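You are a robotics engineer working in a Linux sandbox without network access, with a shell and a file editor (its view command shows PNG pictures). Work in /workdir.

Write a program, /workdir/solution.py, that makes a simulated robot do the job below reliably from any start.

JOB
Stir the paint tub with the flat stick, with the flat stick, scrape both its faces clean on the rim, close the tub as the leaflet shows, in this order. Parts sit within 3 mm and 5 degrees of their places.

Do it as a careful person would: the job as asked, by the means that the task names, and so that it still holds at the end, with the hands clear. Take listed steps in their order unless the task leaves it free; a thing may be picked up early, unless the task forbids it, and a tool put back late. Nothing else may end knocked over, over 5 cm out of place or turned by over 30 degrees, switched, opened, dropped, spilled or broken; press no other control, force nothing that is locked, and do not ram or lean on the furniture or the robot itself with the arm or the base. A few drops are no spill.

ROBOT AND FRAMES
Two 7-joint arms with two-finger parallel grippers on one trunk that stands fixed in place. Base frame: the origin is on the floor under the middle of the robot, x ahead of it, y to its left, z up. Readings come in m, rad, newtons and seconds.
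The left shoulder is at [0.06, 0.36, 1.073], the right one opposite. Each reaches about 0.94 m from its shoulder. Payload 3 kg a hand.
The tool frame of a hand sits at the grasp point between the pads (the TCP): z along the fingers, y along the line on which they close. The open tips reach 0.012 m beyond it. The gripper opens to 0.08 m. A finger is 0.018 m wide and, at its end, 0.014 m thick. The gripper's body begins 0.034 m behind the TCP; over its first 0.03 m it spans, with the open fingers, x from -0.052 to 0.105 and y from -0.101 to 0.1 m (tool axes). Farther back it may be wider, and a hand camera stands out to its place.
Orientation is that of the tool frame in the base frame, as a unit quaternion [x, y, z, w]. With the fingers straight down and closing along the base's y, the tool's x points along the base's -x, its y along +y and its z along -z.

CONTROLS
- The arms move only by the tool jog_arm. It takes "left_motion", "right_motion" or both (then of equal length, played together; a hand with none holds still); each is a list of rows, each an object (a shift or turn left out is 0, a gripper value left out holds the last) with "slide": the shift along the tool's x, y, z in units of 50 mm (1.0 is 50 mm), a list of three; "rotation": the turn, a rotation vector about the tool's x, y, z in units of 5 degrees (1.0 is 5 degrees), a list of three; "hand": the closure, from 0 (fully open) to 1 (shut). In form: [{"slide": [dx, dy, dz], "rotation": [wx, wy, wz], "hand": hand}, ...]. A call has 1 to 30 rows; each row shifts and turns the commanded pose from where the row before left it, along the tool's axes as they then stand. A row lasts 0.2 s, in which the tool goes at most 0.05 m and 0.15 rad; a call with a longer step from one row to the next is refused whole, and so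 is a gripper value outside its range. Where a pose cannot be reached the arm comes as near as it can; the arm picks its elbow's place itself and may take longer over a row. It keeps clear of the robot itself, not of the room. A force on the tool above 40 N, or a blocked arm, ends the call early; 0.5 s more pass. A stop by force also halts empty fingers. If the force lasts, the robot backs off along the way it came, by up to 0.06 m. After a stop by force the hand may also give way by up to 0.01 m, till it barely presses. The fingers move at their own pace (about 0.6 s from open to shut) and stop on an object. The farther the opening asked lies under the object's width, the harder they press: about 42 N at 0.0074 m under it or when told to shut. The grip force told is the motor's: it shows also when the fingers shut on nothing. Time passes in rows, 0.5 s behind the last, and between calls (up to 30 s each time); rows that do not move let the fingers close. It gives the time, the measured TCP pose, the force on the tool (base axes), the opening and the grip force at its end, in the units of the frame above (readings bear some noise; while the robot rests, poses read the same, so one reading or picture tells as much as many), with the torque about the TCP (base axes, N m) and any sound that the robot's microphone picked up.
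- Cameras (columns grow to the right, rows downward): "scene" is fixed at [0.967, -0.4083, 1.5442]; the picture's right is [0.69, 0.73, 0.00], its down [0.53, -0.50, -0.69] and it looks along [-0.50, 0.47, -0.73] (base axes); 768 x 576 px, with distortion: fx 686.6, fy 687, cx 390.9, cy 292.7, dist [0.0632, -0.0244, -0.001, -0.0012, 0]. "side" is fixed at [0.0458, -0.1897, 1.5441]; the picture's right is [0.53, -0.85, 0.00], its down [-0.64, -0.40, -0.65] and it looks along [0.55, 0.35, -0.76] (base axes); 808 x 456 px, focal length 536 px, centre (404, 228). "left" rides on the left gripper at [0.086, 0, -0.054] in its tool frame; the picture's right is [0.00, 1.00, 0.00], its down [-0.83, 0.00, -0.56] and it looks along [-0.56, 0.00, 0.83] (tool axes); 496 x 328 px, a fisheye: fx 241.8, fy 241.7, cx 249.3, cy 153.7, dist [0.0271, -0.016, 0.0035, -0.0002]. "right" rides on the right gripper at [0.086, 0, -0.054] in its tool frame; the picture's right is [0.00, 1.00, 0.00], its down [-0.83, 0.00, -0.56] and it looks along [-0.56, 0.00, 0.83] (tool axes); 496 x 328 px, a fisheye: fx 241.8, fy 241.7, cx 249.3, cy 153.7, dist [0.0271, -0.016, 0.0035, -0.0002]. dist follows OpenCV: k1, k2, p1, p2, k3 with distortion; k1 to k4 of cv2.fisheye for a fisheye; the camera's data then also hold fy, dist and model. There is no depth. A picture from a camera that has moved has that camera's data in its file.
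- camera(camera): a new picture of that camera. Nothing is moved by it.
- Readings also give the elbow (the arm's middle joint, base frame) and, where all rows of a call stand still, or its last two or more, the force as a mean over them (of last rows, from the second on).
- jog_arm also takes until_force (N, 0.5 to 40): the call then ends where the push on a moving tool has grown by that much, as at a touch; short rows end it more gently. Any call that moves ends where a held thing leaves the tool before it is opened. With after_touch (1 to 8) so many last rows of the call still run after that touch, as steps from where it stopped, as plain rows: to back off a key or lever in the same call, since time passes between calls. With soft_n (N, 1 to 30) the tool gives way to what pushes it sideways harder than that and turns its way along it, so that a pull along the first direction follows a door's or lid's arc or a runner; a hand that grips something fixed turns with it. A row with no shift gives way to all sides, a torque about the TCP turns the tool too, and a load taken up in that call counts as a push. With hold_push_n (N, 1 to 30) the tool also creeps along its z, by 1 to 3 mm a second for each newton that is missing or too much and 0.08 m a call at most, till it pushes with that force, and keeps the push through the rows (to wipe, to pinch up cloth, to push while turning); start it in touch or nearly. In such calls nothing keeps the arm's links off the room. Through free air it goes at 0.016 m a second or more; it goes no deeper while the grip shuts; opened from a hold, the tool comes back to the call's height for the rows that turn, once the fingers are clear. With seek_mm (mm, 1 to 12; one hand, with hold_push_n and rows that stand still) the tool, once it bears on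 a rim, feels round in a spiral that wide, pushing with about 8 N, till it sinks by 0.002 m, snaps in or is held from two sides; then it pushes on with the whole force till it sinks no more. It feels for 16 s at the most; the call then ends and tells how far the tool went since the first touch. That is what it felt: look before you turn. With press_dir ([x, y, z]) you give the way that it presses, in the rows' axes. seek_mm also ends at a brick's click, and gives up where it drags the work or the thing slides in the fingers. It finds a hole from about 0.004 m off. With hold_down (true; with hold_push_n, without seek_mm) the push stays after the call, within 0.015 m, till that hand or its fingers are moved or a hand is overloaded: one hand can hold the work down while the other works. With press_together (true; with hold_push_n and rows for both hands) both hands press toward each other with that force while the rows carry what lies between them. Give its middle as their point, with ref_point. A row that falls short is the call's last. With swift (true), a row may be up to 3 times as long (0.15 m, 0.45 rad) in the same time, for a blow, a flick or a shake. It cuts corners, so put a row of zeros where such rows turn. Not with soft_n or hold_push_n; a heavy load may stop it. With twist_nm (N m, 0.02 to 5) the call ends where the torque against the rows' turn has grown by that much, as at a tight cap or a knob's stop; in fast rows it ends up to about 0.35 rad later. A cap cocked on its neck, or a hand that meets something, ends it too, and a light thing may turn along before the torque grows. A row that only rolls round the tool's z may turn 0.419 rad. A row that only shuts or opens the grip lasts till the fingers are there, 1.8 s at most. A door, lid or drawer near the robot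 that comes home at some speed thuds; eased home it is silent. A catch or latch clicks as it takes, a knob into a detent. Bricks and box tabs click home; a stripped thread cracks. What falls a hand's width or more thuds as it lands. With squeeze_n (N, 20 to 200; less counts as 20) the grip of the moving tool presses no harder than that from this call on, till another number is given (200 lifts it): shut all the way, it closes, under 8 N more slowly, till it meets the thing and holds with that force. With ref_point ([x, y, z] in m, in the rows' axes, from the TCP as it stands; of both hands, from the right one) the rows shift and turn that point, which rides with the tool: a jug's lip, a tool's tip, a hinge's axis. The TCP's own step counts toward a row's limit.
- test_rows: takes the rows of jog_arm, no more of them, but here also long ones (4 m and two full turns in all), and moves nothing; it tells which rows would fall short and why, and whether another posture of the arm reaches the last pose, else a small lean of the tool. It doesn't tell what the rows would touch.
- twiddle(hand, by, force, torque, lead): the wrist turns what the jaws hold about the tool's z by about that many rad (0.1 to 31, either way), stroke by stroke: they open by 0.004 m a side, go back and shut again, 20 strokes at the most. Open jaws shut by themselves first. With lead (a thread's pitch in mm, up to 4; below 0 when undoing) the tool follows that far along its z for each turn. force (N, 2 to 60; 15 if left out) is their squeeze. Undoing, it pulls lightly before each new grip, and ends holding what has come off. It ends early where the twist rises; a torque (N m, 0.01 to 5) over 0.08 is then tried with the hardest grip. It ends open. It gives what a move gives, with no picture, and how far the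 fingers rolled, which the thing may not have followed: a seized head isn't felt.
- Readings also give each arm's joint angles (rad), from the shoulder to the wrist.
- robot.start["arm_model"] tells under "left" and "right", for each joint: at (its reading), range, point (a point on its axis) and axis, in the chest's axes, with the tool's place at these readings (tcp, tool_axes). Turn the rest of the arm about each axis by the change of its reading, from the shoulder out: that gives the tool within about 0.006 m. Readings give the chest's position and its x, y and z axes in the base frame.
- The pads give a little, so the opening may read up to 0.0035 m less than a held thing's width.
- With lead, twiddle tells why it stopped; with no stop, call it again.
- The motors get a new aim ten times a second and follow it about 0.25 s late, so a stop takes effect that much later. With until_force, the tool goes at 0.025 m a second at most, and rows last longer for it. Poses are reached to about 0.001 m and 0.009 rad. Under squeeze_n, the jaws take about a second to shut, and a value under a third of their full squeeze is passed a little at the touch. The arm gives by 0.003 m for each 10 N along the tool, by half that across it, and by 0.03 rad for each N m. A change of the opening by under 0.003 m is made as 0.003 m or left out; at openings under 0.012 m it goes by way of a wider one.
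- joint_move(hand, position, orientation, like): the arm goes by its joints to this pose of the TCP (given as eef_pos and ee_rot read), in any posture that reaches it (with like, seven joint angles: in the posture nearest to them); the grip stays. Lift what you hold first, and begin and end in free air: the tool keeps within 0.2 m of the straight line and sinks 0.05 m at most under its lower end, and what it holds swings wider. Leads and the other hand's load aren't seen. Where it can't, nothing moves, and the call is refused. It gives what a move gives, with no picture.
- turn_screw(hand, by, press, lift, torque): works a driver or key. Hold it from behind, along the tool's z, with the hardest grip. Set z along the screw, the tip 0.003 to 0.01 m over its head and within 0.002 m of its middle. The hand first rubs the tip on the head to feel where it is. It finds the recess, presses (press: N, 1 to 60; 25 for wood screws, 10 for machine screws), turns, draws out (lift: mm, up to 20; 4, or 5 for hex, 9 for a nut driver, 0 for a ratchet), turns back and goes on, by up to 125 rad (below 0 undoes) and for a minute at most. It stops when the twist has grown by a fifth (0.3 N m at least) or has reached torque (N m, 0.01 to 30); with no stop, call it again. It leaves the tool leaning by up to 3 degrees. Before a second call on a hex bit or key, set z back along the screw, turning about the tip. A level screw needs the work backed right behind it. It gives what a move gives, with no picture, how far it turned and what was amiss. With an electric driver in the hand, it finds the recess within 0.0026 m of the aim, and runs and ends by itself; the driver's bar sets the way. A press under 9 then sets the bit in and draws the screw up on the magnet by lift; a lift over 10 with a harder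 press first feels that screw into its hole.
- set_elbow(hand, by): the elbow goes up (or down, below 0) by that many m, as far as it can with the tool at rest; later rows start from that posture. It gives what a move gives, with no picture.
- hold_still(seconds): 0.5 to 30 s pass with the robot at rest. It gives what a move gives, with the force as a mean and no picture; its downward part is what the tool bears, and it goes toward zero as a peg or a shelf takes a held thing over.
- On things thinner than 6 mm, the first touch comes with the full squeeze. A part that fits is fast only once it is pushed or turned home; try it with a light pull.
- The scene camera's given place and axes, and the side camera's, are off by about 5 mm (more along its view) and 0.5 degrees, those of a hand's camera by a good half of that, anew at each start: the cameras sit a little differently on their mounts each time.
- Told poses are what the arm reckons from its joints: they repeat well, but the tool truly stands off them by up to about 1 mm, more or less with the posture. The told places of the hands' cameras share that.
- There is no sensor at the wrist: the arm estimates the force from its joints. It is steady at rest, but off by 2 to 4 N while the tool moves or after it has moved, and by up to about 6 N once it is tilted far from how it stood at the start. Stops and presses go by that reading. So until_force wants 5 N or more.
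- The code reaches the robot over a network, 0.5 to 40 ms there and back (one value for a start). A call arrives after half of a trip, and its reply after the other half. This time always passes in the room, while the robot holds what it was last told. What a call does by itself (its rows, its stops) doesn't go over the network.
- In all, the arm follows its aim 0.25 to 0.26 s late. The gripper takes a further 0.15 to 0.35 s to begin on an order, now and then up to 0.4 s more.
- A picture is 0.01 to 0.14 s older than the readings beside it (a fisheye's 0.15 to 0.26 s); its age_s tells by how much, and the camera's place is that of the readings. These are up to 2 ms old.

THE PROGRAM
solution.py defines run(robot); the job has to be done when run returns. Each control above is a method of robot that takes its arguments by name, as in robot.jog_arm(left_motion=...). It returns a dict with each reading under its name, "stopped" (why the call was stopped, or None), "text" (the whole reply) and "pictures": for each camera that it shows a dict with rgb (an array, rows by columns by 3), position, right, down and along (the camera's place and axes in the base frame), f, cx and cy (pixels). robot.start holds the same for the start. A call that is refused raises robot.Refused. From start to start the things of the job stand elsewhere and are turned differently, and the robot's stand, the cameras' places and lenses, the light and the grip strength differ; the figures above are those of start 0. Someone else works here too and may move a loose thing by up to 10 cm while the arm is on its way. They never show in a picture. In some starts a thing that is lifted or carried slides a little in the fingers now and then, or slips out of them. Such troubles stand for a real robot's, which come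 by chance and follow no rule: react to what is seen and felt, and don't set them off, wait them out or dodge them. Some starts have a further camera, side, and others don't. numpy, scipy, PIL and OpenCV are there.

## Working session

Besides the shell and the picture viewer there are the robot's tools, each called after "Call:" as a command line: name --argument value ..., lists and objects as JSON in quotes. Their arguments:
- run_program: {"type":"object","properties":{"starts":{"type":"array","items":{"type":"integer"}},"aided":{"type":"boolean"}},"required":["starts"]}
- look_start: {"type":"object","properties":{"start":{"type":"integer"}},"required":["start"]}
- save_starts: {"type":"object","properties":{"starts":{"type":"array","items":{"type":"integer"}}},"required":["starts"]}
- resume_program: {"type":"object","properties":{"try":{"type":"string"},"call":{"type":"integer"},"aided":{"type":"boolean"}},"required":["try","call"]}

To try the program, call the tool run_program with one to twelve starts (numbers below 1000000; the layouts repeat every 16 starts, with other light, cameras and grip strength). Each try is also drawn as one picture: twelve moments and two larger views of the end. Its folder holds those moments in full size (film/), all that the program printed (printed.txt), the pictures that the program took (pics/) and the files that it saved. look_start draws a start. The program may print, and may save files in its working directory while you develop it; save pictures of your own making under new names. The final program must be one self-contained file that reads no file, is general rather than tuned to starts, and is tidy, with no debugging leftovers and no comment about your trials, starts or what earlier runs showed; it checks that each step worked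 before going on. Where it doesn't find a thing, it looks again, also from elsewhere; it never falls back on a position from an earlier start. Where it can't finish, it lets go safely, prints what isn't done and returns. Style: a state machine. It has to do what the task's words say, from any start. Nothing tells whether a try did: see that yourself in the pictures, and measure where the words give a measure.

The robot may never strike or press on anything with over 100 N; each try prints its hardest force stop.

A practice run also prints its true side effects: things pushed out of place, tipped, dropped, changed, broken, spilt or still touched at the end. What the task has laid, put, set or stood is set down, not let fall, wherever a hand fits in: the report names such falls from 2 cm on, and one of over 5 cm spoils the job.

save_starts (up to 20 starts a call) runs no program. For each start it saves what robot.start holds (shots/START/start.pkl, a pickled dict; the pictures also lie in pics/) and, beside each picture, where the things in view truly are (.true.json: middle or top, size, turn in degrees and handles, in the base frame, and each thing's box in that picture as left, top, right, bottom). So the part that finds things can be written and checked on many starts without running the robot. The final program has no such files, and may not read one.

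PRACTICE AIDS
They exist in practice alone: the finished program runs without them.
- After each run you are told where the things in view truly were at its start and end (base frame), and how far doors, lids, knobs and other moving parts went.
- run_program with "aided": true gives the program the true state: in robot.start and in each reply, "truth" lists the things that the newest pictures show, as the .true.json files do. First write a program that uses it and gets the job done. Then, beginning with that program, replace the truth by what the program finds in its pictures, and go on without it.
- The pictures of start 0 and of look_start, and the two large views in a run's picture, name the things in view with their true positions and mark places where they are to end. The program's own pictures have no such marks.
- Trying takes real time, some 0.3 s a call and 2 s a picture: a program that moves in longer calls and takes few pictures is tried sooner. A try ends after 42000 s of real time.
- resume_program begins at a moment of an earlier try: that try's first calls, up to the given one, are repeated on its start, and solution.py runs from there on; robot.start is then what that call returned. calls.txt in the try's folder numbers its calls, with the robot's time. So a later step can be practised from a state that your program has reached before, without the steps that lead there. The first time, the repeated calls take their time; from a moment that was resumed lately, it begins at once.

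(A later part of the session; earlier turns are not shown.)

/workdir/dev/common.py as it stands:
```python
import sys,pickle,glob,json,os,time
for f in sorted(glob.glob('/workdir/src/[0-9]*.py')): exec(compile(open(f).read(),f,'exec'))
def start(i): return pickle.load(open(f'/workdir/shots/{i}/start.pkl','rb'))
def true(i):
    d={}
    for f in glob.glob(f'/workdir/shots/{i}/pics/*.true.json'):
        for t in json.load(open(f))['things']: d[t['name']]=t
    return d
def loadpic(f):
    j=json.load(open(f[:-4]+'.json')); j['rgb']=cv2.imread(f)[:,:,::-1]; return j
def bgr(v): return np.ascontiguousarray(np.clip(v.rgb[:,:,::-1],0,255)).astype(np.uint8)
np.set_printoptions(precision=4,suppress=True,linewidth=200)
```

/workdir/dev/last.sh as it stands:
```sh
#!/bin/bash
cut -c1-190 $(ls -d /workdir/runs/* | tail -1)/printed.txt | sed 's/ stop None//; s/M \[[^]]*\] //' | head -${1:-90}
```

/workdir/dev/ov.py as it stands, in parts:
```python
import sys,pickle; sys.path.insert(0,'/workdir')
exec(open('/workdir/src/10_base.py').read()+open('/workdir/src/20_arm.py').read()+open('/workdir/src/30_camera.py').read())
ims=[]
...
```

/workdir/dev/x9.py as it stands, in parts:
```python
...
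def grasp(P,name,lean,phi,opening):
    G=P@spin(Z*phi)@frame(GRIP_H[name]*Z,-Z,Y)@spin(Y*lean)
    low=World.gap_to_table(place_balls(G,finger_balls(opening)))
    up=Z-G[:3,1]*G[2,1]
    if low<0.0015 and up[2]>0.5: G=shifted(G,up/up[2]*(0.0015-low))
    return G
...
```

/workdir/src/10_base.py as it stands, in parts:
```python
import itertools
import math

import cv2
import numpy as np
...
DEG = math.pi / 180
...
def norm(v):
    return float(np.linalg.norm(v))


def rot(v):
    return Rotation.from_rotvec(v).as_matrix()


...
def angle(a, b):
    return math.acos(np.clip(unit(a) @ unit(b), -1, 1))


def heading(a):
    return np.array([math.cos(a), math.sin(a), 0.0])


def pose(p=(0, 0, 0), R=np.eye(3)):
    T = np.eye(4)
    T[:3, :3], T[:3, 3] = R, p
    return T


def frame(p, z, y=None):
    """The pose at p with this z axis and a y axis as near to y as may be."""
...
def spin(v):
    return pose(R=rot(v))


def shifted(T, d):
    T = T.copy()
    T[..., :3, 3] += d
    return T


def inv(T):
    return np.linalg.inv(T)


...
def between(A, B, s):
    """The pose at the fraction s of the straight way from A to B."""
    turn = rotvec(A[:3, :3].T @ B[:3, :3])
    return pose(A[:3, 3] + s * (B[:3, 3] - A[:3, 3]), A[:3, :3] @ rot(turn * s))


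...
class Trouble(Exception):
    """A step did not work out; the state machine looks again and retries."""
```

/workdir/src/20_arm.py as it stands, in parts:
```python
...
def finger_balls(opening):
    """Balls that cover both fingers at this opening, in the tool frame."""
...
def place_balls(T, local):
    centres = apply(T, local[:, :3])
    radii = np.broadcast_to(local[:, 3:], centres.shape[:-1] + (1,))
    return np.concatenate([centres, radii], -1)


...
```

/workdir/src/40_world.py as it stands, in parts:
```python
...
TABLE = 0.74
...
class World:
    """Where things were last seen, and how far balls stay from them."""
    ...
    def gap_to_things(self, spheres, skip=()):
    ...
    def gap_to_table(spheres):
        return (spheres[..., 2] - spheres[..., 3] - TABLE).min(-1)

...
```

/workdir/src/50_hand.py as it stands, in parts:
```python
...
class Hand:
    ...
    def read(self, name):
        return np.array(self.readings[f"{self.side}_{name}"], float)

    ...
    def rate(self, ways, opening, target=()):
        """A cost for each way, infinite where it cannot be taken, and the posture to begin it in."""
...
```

View /workdir/my/m.png

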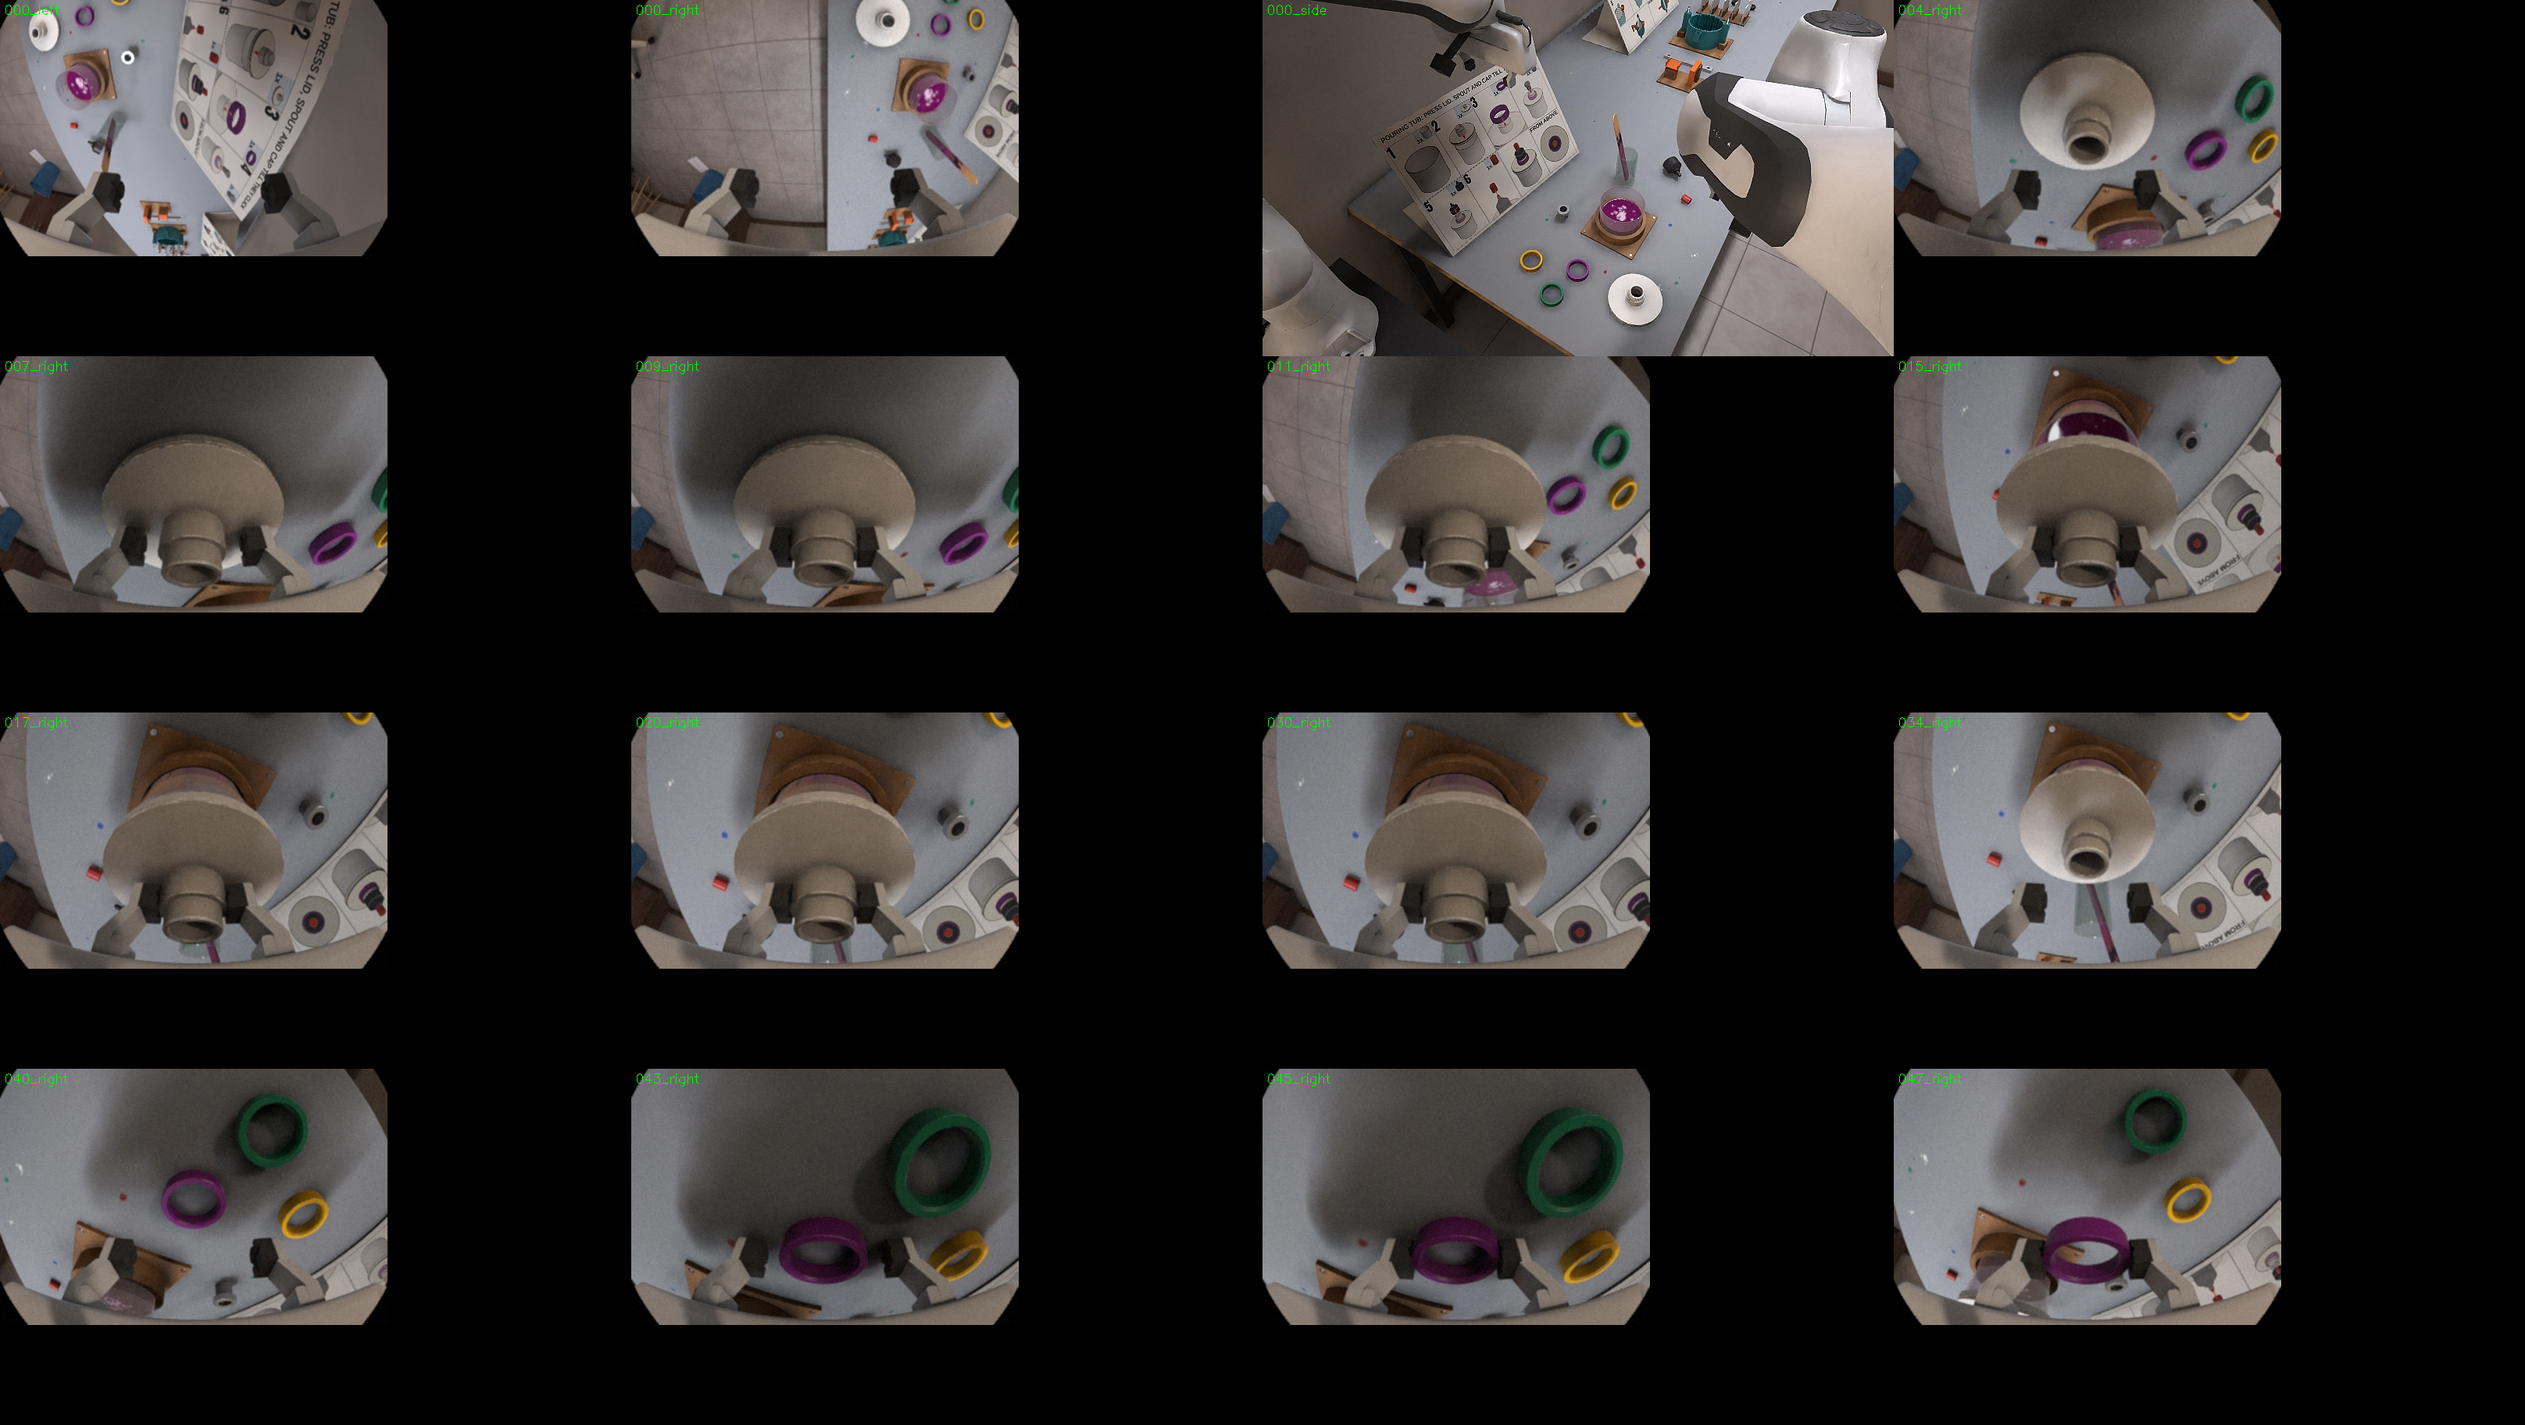

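```bash
cd /workdir && cat runs/014_start0/pics/004_right.json; echo; python3 - <<'E'
exec(open('dev/common.py').read())
s=start(0); print([k for k in s.keys()]); p=s['pictures']['right']; print({k:v for k,v in p.items() if k!='rgb'})
E
cut -c1-200 runs/014_start0/printed.txt | sed 's/ stop None//; s/M \[[^]]*\] //' | head -70
```

```text
{"position": [0.3345, -0.1248, 0.87], "right": [-0.3432, 0.9393, -0.0033], "down": [0.7767, 0.2858, 0.5614], "along": [0.5282, 0.1901, -0.8276], "f": 241.8, "cx": 249.3, "cy": 153.7, "fy": 241.7, "dist": [0.0271, -0.016, 0.0035, -0.0002], "model": "fisheye", "age_s": 0.185}
['stopped', 'text', 'time_s', 'left_eef_pos', 'left_ee_rot', 'left_force', 'left_moment', 'left_width', 'left_grasp_force', 'left_joint angles', 'left_elbow', 'right_eef_pos', 'right_ee_rot', 'right_force', 'right_moment', 'right_width', 'right_grasp_force', 'right_joint angles', 'right_elbow', 'chest position', 'chest axes', 'pictures', 'arm_model']
{'position': array([ 0.396 , -0.2064,  1.1192]), 'right': array([0.007 , 1.    , 0.0001]), 'down': array([ 0.8269, -0.0058,  0.5623]), 'along': array([ 0.5623, -0.0038, -0.827 ]), 'f': 241.8, 'cx': 249.3, 'cy': 153.7, 'fy': 241.7, 'dist': array([ 0.0271, -0.016 ,  0.0035, -0.0002]), 'model': 'fisheye', 'age_s': 0.197}
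PICK lid right 0.00041987945372005123 0
grip t 7.9 p [ 0.4158 -0.0951  0.7663] F [-0.8, -0.2, 1.3] w 0.0353 g 41.5 []
     TRUE tub lid [0.415, -0.095, 0.83] 171.0 0 [0.81, 0.851]
PLACE lid 7.149296608478517e-06 0
     TRUE paint tub [0.56, 0.018, 0.786] 0.0 0 [0.746, 0.826]
     TRUE tub lid [0.56, 0.019, 0.859] 171.0 0 [0.838, 0.88]
touch t 15.3 p [0.5602 0.0184 0.8458] F [0.4, 0.0, 0.7] w 0.0353 g 42.4 stop True ['']
    above seat [0.0002 0.0004 0.0008] F0 [-1.6  1.6  0. ]
     TRUE paint tub [0.56, 0.019, 0.786] 0.0 0 [0.746, 0.826]
     TRUE tub lid [0.56, 0.019, 0.84] 171.0 0 [0.819, 0.86]
push t 16.5 p [0.5604 0.0184 0.8456] F [-1.5, -1.9, 6.8] w 0.0353 g 42.1 []
    above seat [0.0004 0.0004 0.0006] rot [-0.1128 -0.0199  0.0359]
     TRUE tub lid [0.56, 0.019, 0.84] 171.0 0 [0.819, 0.86]
push t 17.6 p [0.5605 0.0183 0.8455] F [-1.7, -1.7, 11.9] w 0.0353 g 41.5 []
    above seat [0.0005 0.0003 0.0005] rot [-0.0929 -0.1327  0.0359]
     TRUE tub lid [0.561, 0.019, 0.84] 171.0 0 [0.819, 0.86]
push t 18.8 p [0.5606 0.0184 0.8454] F [-3.5, -3.1, 17.8] w 0.0353 g 41.6 []
    above seat [0.0006 0.0004 0.0004] rot [ 0.0398 -0.2256  0.1487]
     TRUE tub lid [0.561, 0.019, 0.84] 171.0 0 [0.819, 0.86]
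push t 19.9 p [0.5604 0.0183 0.8443] F [-8.4, -6.9, 24.2] w 0.0353 g 42.1 ['heard: snap']
    above seat [ 0.0004  0.0003 -0.0007] rot [ 0.0597 -0.3385  0.0359]
     TRUE tub lid [0.561, 0.019, 0.839] 171.0 0 [0.818, 0.859]
unload t 21.0 p [0.5605 0.0183 0.8443] F [-1.1, -1.7, 4.1] w 0.0353 g 41.9 []
     TRUE paint tub [0.561, 0.019, 0.786] 0.0 0 [0.746, 0.826]
     TRUE tub lid [0.561, 0.019, 0.839] 171.0 0 [0.818, 0.859]
PICK ring right 0.00014378519017307911 0
grip t 30.7 p [0.4086 0.0369 0.7536] F [-2.2, 0.3, 0.6] w 0.0468 g 42.3 []
     TRUE purple ring [0.409, 0.038, 0.817] 7.0 0 [0.81, 0.823]
PLACE ring 0.009707513505833308 350
     TRUE paint tub [0.561, 0.019, 0.786] 0.0 0 [0.746, 0.826]
     TRUE purple ring [0.562, 0.02, 0.876] -3.0 0 [0.869, 0.882]
touch t 38.0 p [0.5606 0.0185 0.8584] F [-0.1, 1.1, -1.3] w 0.0468 g 41.3 stop True ['']
    above seat [-0.0004 -0.0005  0.0159] F0 [-1.9  1.   0. ]
     TRUE paint tub [0.561, 0.019, 0.786] 0.0 0 [0.746, 0.826]
     TRUE purple ring [0.561, 0.02, 0.852] -3.0 0 [0.845, 0.858]
     TRUE paint tub [0.561, 0.019, 0.786] 0.0 0 [0.746, 0.826]
     TRUE purple ring [0.561, 0.02, 0.836] -3.0 0 [0.829, 0.842]
     TRUE tub lid [0.561, 0.019, 0.839] 171.0 0 [0.818, 0.859]
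PICK sieve right 0.024654034725978827 0
grip t 49.4 p [0.5135 0.1419 0.7739] F [-0.6, -0.5, 1.0] w 0.0282 g 41.8 []
     TRUE sieve [0.513, 0.142, 0.825] -89.0 0 [0.81, 0.84]
PLACE sieve 9.611773812080227e-05 350
     TRUE paint tub [0.561, 0.019, 0.786] 0.0 0 [0.746, 0.826]
     TRUE sieve [0.561, 0.019, 0.886] -99.0 0 [0.871, 0.901]
touch t 58.6 p [0.5615 0.0188 0.8712] F [-1.2, 0.1, 1.4] w 0.0282 g 42.2 stop True ['']
    above seat [ 0.0005 -0.0002  0.0002] F0 [-0.6 -0.4  1.7]
     TRUE paint tub [0.561, 0.019, 0.786] 0.0 0 [0.746, 0.826]
     TRUE sieve [0.561, 0.018, 0.852] -98.0 0 [0.837, 0.867]
     TRUE paint tub [0.561, 0.019, 0.786] 0.0 0 [0.746, 0.826]
     TRUE sieve [0.561, 0.018, 0.852] -98.0 0 [0.837, 0.867]
     TRUE tub lid [0.561, 0.019, 0.839] 171.0 0 [0.818, 0.859]
PICK spout right 0.9173900088609875 -55
grip t 68.8 p [ 0.7804 -0.0128  0.7599] F [0.2, 0.1, 0.6] w 0.0406 g 42.2 []
     TRUE spout [0.772, -0.023, 0.83] 141.0 90 [0.81, 0.851]
PLACE spout 0.0813192012241085 120
     TRUE paint tub [0.561, 0.019, 0.786] 0.0 0 [0.746, 0.826]
     TRUE spout [0.56, 0.02, 0.905] -60.0 0 [0.879, 0.93]
touch t 83.7 p [0.5609 0.0187 0.8602] F [-0.9, -1.1, 2.1] w 0.0406 g 41.8 stop False []
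    above seat [-0.0001 -0.0003 -0.0003] F0 [-0.9  0.2 -0.5]
     TRUE paint tub [0.561, 0.019, 0.786] 0.0 0 [0.746, 0.826]
     TRUE spout [0.56, 0.019, 0.874] -60.0 0 [0.848, 0.899]
push t 84.9 p [0.5613 0.0189 0.8601] F [-0.8, -0.4, 8.6] w 0.0406 g 41.9 []
    above seat [ 0.0003 -0.0001 -0.0004] rot [ 0.0868 -0.0261 -0.1009]
     TRUE spout [0.561, 0.019, 0.874] -60.0 0 [0.848, 0.899]
push t 86.0 p [0.5616 0.019  0.8599] F [-1.3, -1.6, 15.5] w 0.0406 g 41.9 []
    above seat [ 0.0006 -0.     -0.0006] rot [ 0.1327 -0.0526 -0.0129]
     TRUE spout [0.561, 0.019, 0.874] -60.0 0 [0.848, 0.899]
push t 87.1 p [0.5613 0.0188 0.8591] F [-6.1, -4.6, 21.9] w 0.0406 g 42.2 ['heard: snap']
    above seat [ 0.0003 -0.0002 -0.0014] rot [ 0.0496  0.1127 -0.0286]
     TRUE spout [0.561, 0.019, 0.873] -60.0 0 [0.847, 0.898]
```

```bash
cd /workdir && cat > src/70_plan.py <<'E'
# ---------------------------------------------------------------- choosing grasps and ways

Part = namedtuple("Part", "grip width seat entry clicks")
# grip: height of the grasp over the part's foot; width: across it; seat: height of the foot over the tub's
# floor once fitted; entry: how far over the seat the part can first touch. In the order of the leaflet.
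PARTS = {
    "lid": Part(0.027, 0.035, 0.072, 0.009, True),
    "ring": Part(0.0132, 0.048, 0.0825, 0.031, False),
    "sieve": Part(0.034, 0.03, 0.091, 0.023, False),
    "spout": Part(0.0135, 0.041, 0.101, 0.013, True),
    "cap": Part(0.0145, 0.017, 0.137, 0.016, True),
}
ROOM_TO_TAKE, ROOM_TO_LEAVE = 0.02, 0.012
BACK = pose([0, 0, -0.05])
LIFT = 0.07 * Z
STICK_GRIP, STICK_OPENING = 0.182, 0.036
STIR_RADIUS, STIR_CLEARANCE = 0.026, 0.01
SCRAPE_LEAN, SCRAPE_RADIUS, LONG_STROKE, SHORT_STROKE = 42 * DEG, 0.049, 0.09, 0.052

Take = namedtuple("Take", "cost hand grasp posture")


def grasps(name, P, lean):
    """Tool poses, in the part's own frame, that take it by its sides at this lean from its axis."""
    level = frame(P[:3, 3], P[:3, 2], np.cross(Z, P[:3, 2]) if abs(P[2, 2]) < 0.97 else Y)
    fingers = finger_balls(PARTS[name].width + ROOM_TO_TAKE)
    out = []
    for turn in np.arange(0, 360, 15) * DEG:
        G = level @ spin(Z * turn) @ frame(PARTS[name].grip * Z, -Z, Y) @ spin(Y * lean)
        if G[2, 2] < -0.5 and abs(G[2, 1]) < 0.27:
            up = Z - G[:3, 1] * G[2, 1]
            rise = max(0.0015 - World.gap_to_table(place_balls(G, fingers)), 0)
            out.append(inv(P) @ shifted(G, up / up[2] * rise))
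    return out


def best_takes(hand, name, places, leans):
    """For each place of the part and each lean: the best way for this hand to take it, or None."""
    keys, local = [], []
    for key in itertools.product(range(len(places)), range(len(leans))):
        found = grasps(name, places[key[0]], leans[key[1]])
        keys += [key] * len(found)
        local += found
    takes = [[None] * len(leans) for _ in places]
    if keys:
        G = np.array([places[i] @ g for (i, _), g in zip(keys, local)])
        cost, q = hand.rate(np.stack([G @ BACK, G, shifted(G, LIFT)], 1), PARTS[name].width + ROOM_TO_TAKE, (name,))
        cost += 3 * np.abs(G[:, 2, 1])
        for k in np.argsort(-cost):
            if np.isfinite(cost[k]):
                takes[keys[k][0]][keys[k][1]] = Take(cost[k], hand, local[k], q[k])
    return takes


def best_placing(hand, name, in_hand, places):
    """Cost, index and posture of the best of these places to bring the held part to."""
    T = places @ inv(in_hand)
    ways = np.stack([shifted(T, LIFT), T, T @ BACK], 1)
    fitted = [other for other in PARTS if other == name or other in hand.world.fitted]
    cost, q = hand.rate(ways, PARTS[name].width + ROOM_TO_LEAVE, ("tub", *fitted))
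    best = cost.argmin()
    return cost[best], best, q[best]


def turned(P, step=15):
    """The pose P turned all round the vertical through its origin."""
    return np.array([pose(P[:3, 3], rot(Z * a * DEG) @ P[:3, :3]) for a in range(0, 360, step)])


def seat_of(world, name):
    return pose(world.things["tub"][:3, 3] + PARTS[name].seat * Z)


def leans_for(P):
    """Leans of the tool from the part's axis that keep the tool within 60 degrees of the vertical."""
    tilt = round(angle(P[:3, 2], Z) / DEG / 10) * 10
    return np.array([a for a in range(-170, 181, 10) if abs(abs(a) - tilt) <= 60]) * DEG


def fitting_cost(hand, name, lean):
    """How awkward it is for this hand to fit the part when it holds it at this lean."""
    if abs(lean) > 95 * DEG:
        return np.inf
    in_hand = inv(frame(PARTS[name].grip * Z, -Z, Y) @ spin(Y * lean))
    return best_placing(hand, name, in_hand, turned(seat_of(hand.world, name)))[0] + 0.8 * lean ** 2


def plan_direct(hands, name, places):
    """For each place of the part: the best grasp from which it can be fitted, or None."""
    leans = leans_for(places[0])
    options = [[] for _ in places]
    for hand in hands:
        after = np.array([fitting_cost(hand, name, lean) for lean in leans])
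        usable = np.isfinite(after)
        for found, takes in zip(options, best_takes(hand, name, places, leans[usable])):
            found += [take._replace(cost=take.cost + cost) for take, cost in zip(takes, after[usable]) if take]
    return [min(found, key=lambda take: take.cost, default=None) for found in options]


def free_spots(world, name):
    """Roomy places on the table; whatever lies between two things that stood on it is on it too."""
    ends = np.array(world.footholds)
    spots = np.unique(np.round([a + s * (b - a) for a, b in itertools.combinations(ends, 2)
                                for s in np.linspace(0, 1, 7)], 2), axis=0)
    probes = np.array([[[x, y, TABLE + 0.03, 0.0]] for x, y in spots])
    room = np.minimum(world.gap_to_things(probes, (name,)), 0.1)
    merit = room - 0.25 * np.maximum(spots[:, 0] - 0.6, 0)
    chosen = []
    for k in np.argsort(-merit):
        if room[k] > 0.04 and len(chosen) < 6 and all(norm(spots[k] - spot) > 0.07 for spot in chosen):
            chosen.append(spots[k])
    return chosen


def handy_places(world, hands, name):
    """Places on the table from which the part can be taken and fitted, with the cost of doing so."""
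    tilt, height = RESTS[name][0]
    rest = pose(R=rot(Y * tilt))
    places = [P for x, y in free_spots(world, name) for P in turned(shifted(rest, [x, y, TABLE + height]), 30)]
    takes = plan_direct(hands, name, places) if places else []
    return [(take.cost, P) for take, P in zip(takes, places) if take]


def plan_setting_down(hand, name, in_hand, handy):
    """Cost, place and posture for laying the held part down where it is handy to take again."""
    options = []
    for after, P in sorted(handy, key=lambda item: item[0])[:16]:
        side = P[:3, :3].T @ Z
        rolls = [a * DEG for a in range(0, 360, 30)] if side[2] > 0.9 else [
            math.atan2(side[1], side[0]) - math.atan2(in_hand[0, 1], in_hand[0, 0]) + a for a in (0, math.pi)]
        options += [(after, P @ spin(Z * roll)) for roll in rolls]
    if not options:
        return np.inf, None, None
    after, places = map(np.array, zip(*options))
    T = places @ inv(in_hand)
    cost, q = hand.rate(np.stack([shifted(T, LIFT), shifted(T, 0.003 * Z), T @ BACK], 1),
                        PARTS[name].width + ROOM_TO_LEAVE, (name,))
    best = (cost + after).argmin()
    return cost[best] + after[best], places[best], q[best]


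def plan_take(world, hands, name):
    """The best grasp of a part, and where to lay it down first if it cannot well be fitted from that grasp."""
    P = world.things[name]
    direct = plan_direct(hands, name, [P])[0]
    if direct and direct.cost < 3:
        return direct, None
    handy = handy_places(world, hands, name)
    takes = [take for hand in hands for take in best_takes(hand, name, [P], leans_for(P))[0] if take]
    takes = [take._replace(cost=take.cost + plan_setting_down(take.hand, name, inv(take.grasp), handy)[0] + 1.5)
             for take in sorted(takes, key=lambda take: take.cost)[:6]]
    staged = min(takes, key=lambda take: take.cost, default=None)
    if staged and staged.cost < (direct.cost if direct else np.inf):
        return staged, handy
    if direct:
        return direct, None
    raise Trouble(f"no hand can take the {name} where it lies")


def upright(point, yaw):
    return pose(point, rot(Z * yaw))


def yaw_of(S):
    return math.atan2(-S[0, 1], S[1, 1])


def out_of_vessel(world, S):
    """Poses of the stick from where it leans at S up the middle of its vessel and clear of the rim."""
    vessel = min(("glass", "tub"), key=lambda name: norm((world.things[name] - S)[:2, 3]))
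    floor = world.things[vessel][:3, 3]
    raised = upright([*floor[:2], S[2, 3] + 0.02], yaw_of(S))
    return [S, shifted(between(S, raised, 0.15), 0.002 * Z), raised, upright([*floor[:2], TABLE + 0.118], yaw_of(S))]


def over_tub(world, yaw, height=0.112):
    return upright(world.things["tub"][:3, 3] + height * Z, yaw)


def swing(A, B, yaws):
    """Upright poses from A to B while the stick turns from the first yaw to the second."""
    return [upright(A[:3, 3] + s * (B[:3, 3] - A[:3, 3]), yaws[0] + s * (yaws[1] - yaws[0]))
            for s in np.linspace(0, 1, 6)[1:]]


def stir_circle(world, yaw, count):
    middle = over_tub(world, yaw, STIR_CLEARANCE)
    return [shifted(middle, STIR_RADIUS * heading(2 * math.pi * k / count)) for k in range(count)]


def stroke(world, yaw, face, length):
    """Poses of the stick for one scrape: into the tub, up to the rim, against it, and drawn up past its tip."""
    R = rot(Z * yaw) @ rot(-X * face * SCRAPE_LEAN)
    outward = face * heading(yaw + math.pi / 2)
    rim = world.things["tub"][:3, 3] + TUB_HEIGHT * Z

    def on_rim(radius, above_tip):
        return pose(rim + radius * outward - above_tip * R[:, 2], R)

    near = SCRAPE_RADIUS - 0.011
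    return [over_tub(world, yaw), on_rim(0.012, 0.01), on_rim(near, length), on_rim(SCRAPE_RADIUS, length),
            on_rim(SCRAPE_RADIUS, -0.006), shifted(on_rim(0.02, -0.006), 0.015 * Z)]


def plan_stick_work(hand, in_hand, lead):
    """The cost and the yaws for stirring and for scraping each face, after the stick has come along lead."""
    world, start = hand.world, yaw_of(lead[-1])
    yaws = start + np.arange(-200, 201, 20) * DEG
    cost, chosen = 0, {}
    for face in (0, 1, -1):
        ways = np.array([[lead[-1], *swing(lead[-1], over_tub(world, 0), (start, yaw)),
                          *(stroke(world, yaw, face, LONG_STROKE)[2:5] if face else stir_circle(world, yaw, 4))]
                         for yaw in yaws]) @ inv(in_hand)
        costs = hand.rate(ways, 0.002, ("stick", "tub"), ("stick",), lead_in=lead)[0] + 0.1 * np.abs(yaws - start)
        cost, chosen[face] = cost + costs.min(), yaws[costs.argmin()]
        if not np.isfinite(cost):
            break
    return cost, chosen
E
cat > /tmp/p.py <<'E'
import re
s=open('/workdir/src/10_base.py').read()
if 'namedtuple' not in s: s=s.replace("import math\n","import math\nfrom collections import namedtuple\n")
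open('/workdir/src/10_base.py','w').write(s)
E
python3 /tmp/p.py
```

```text
(no output)
```

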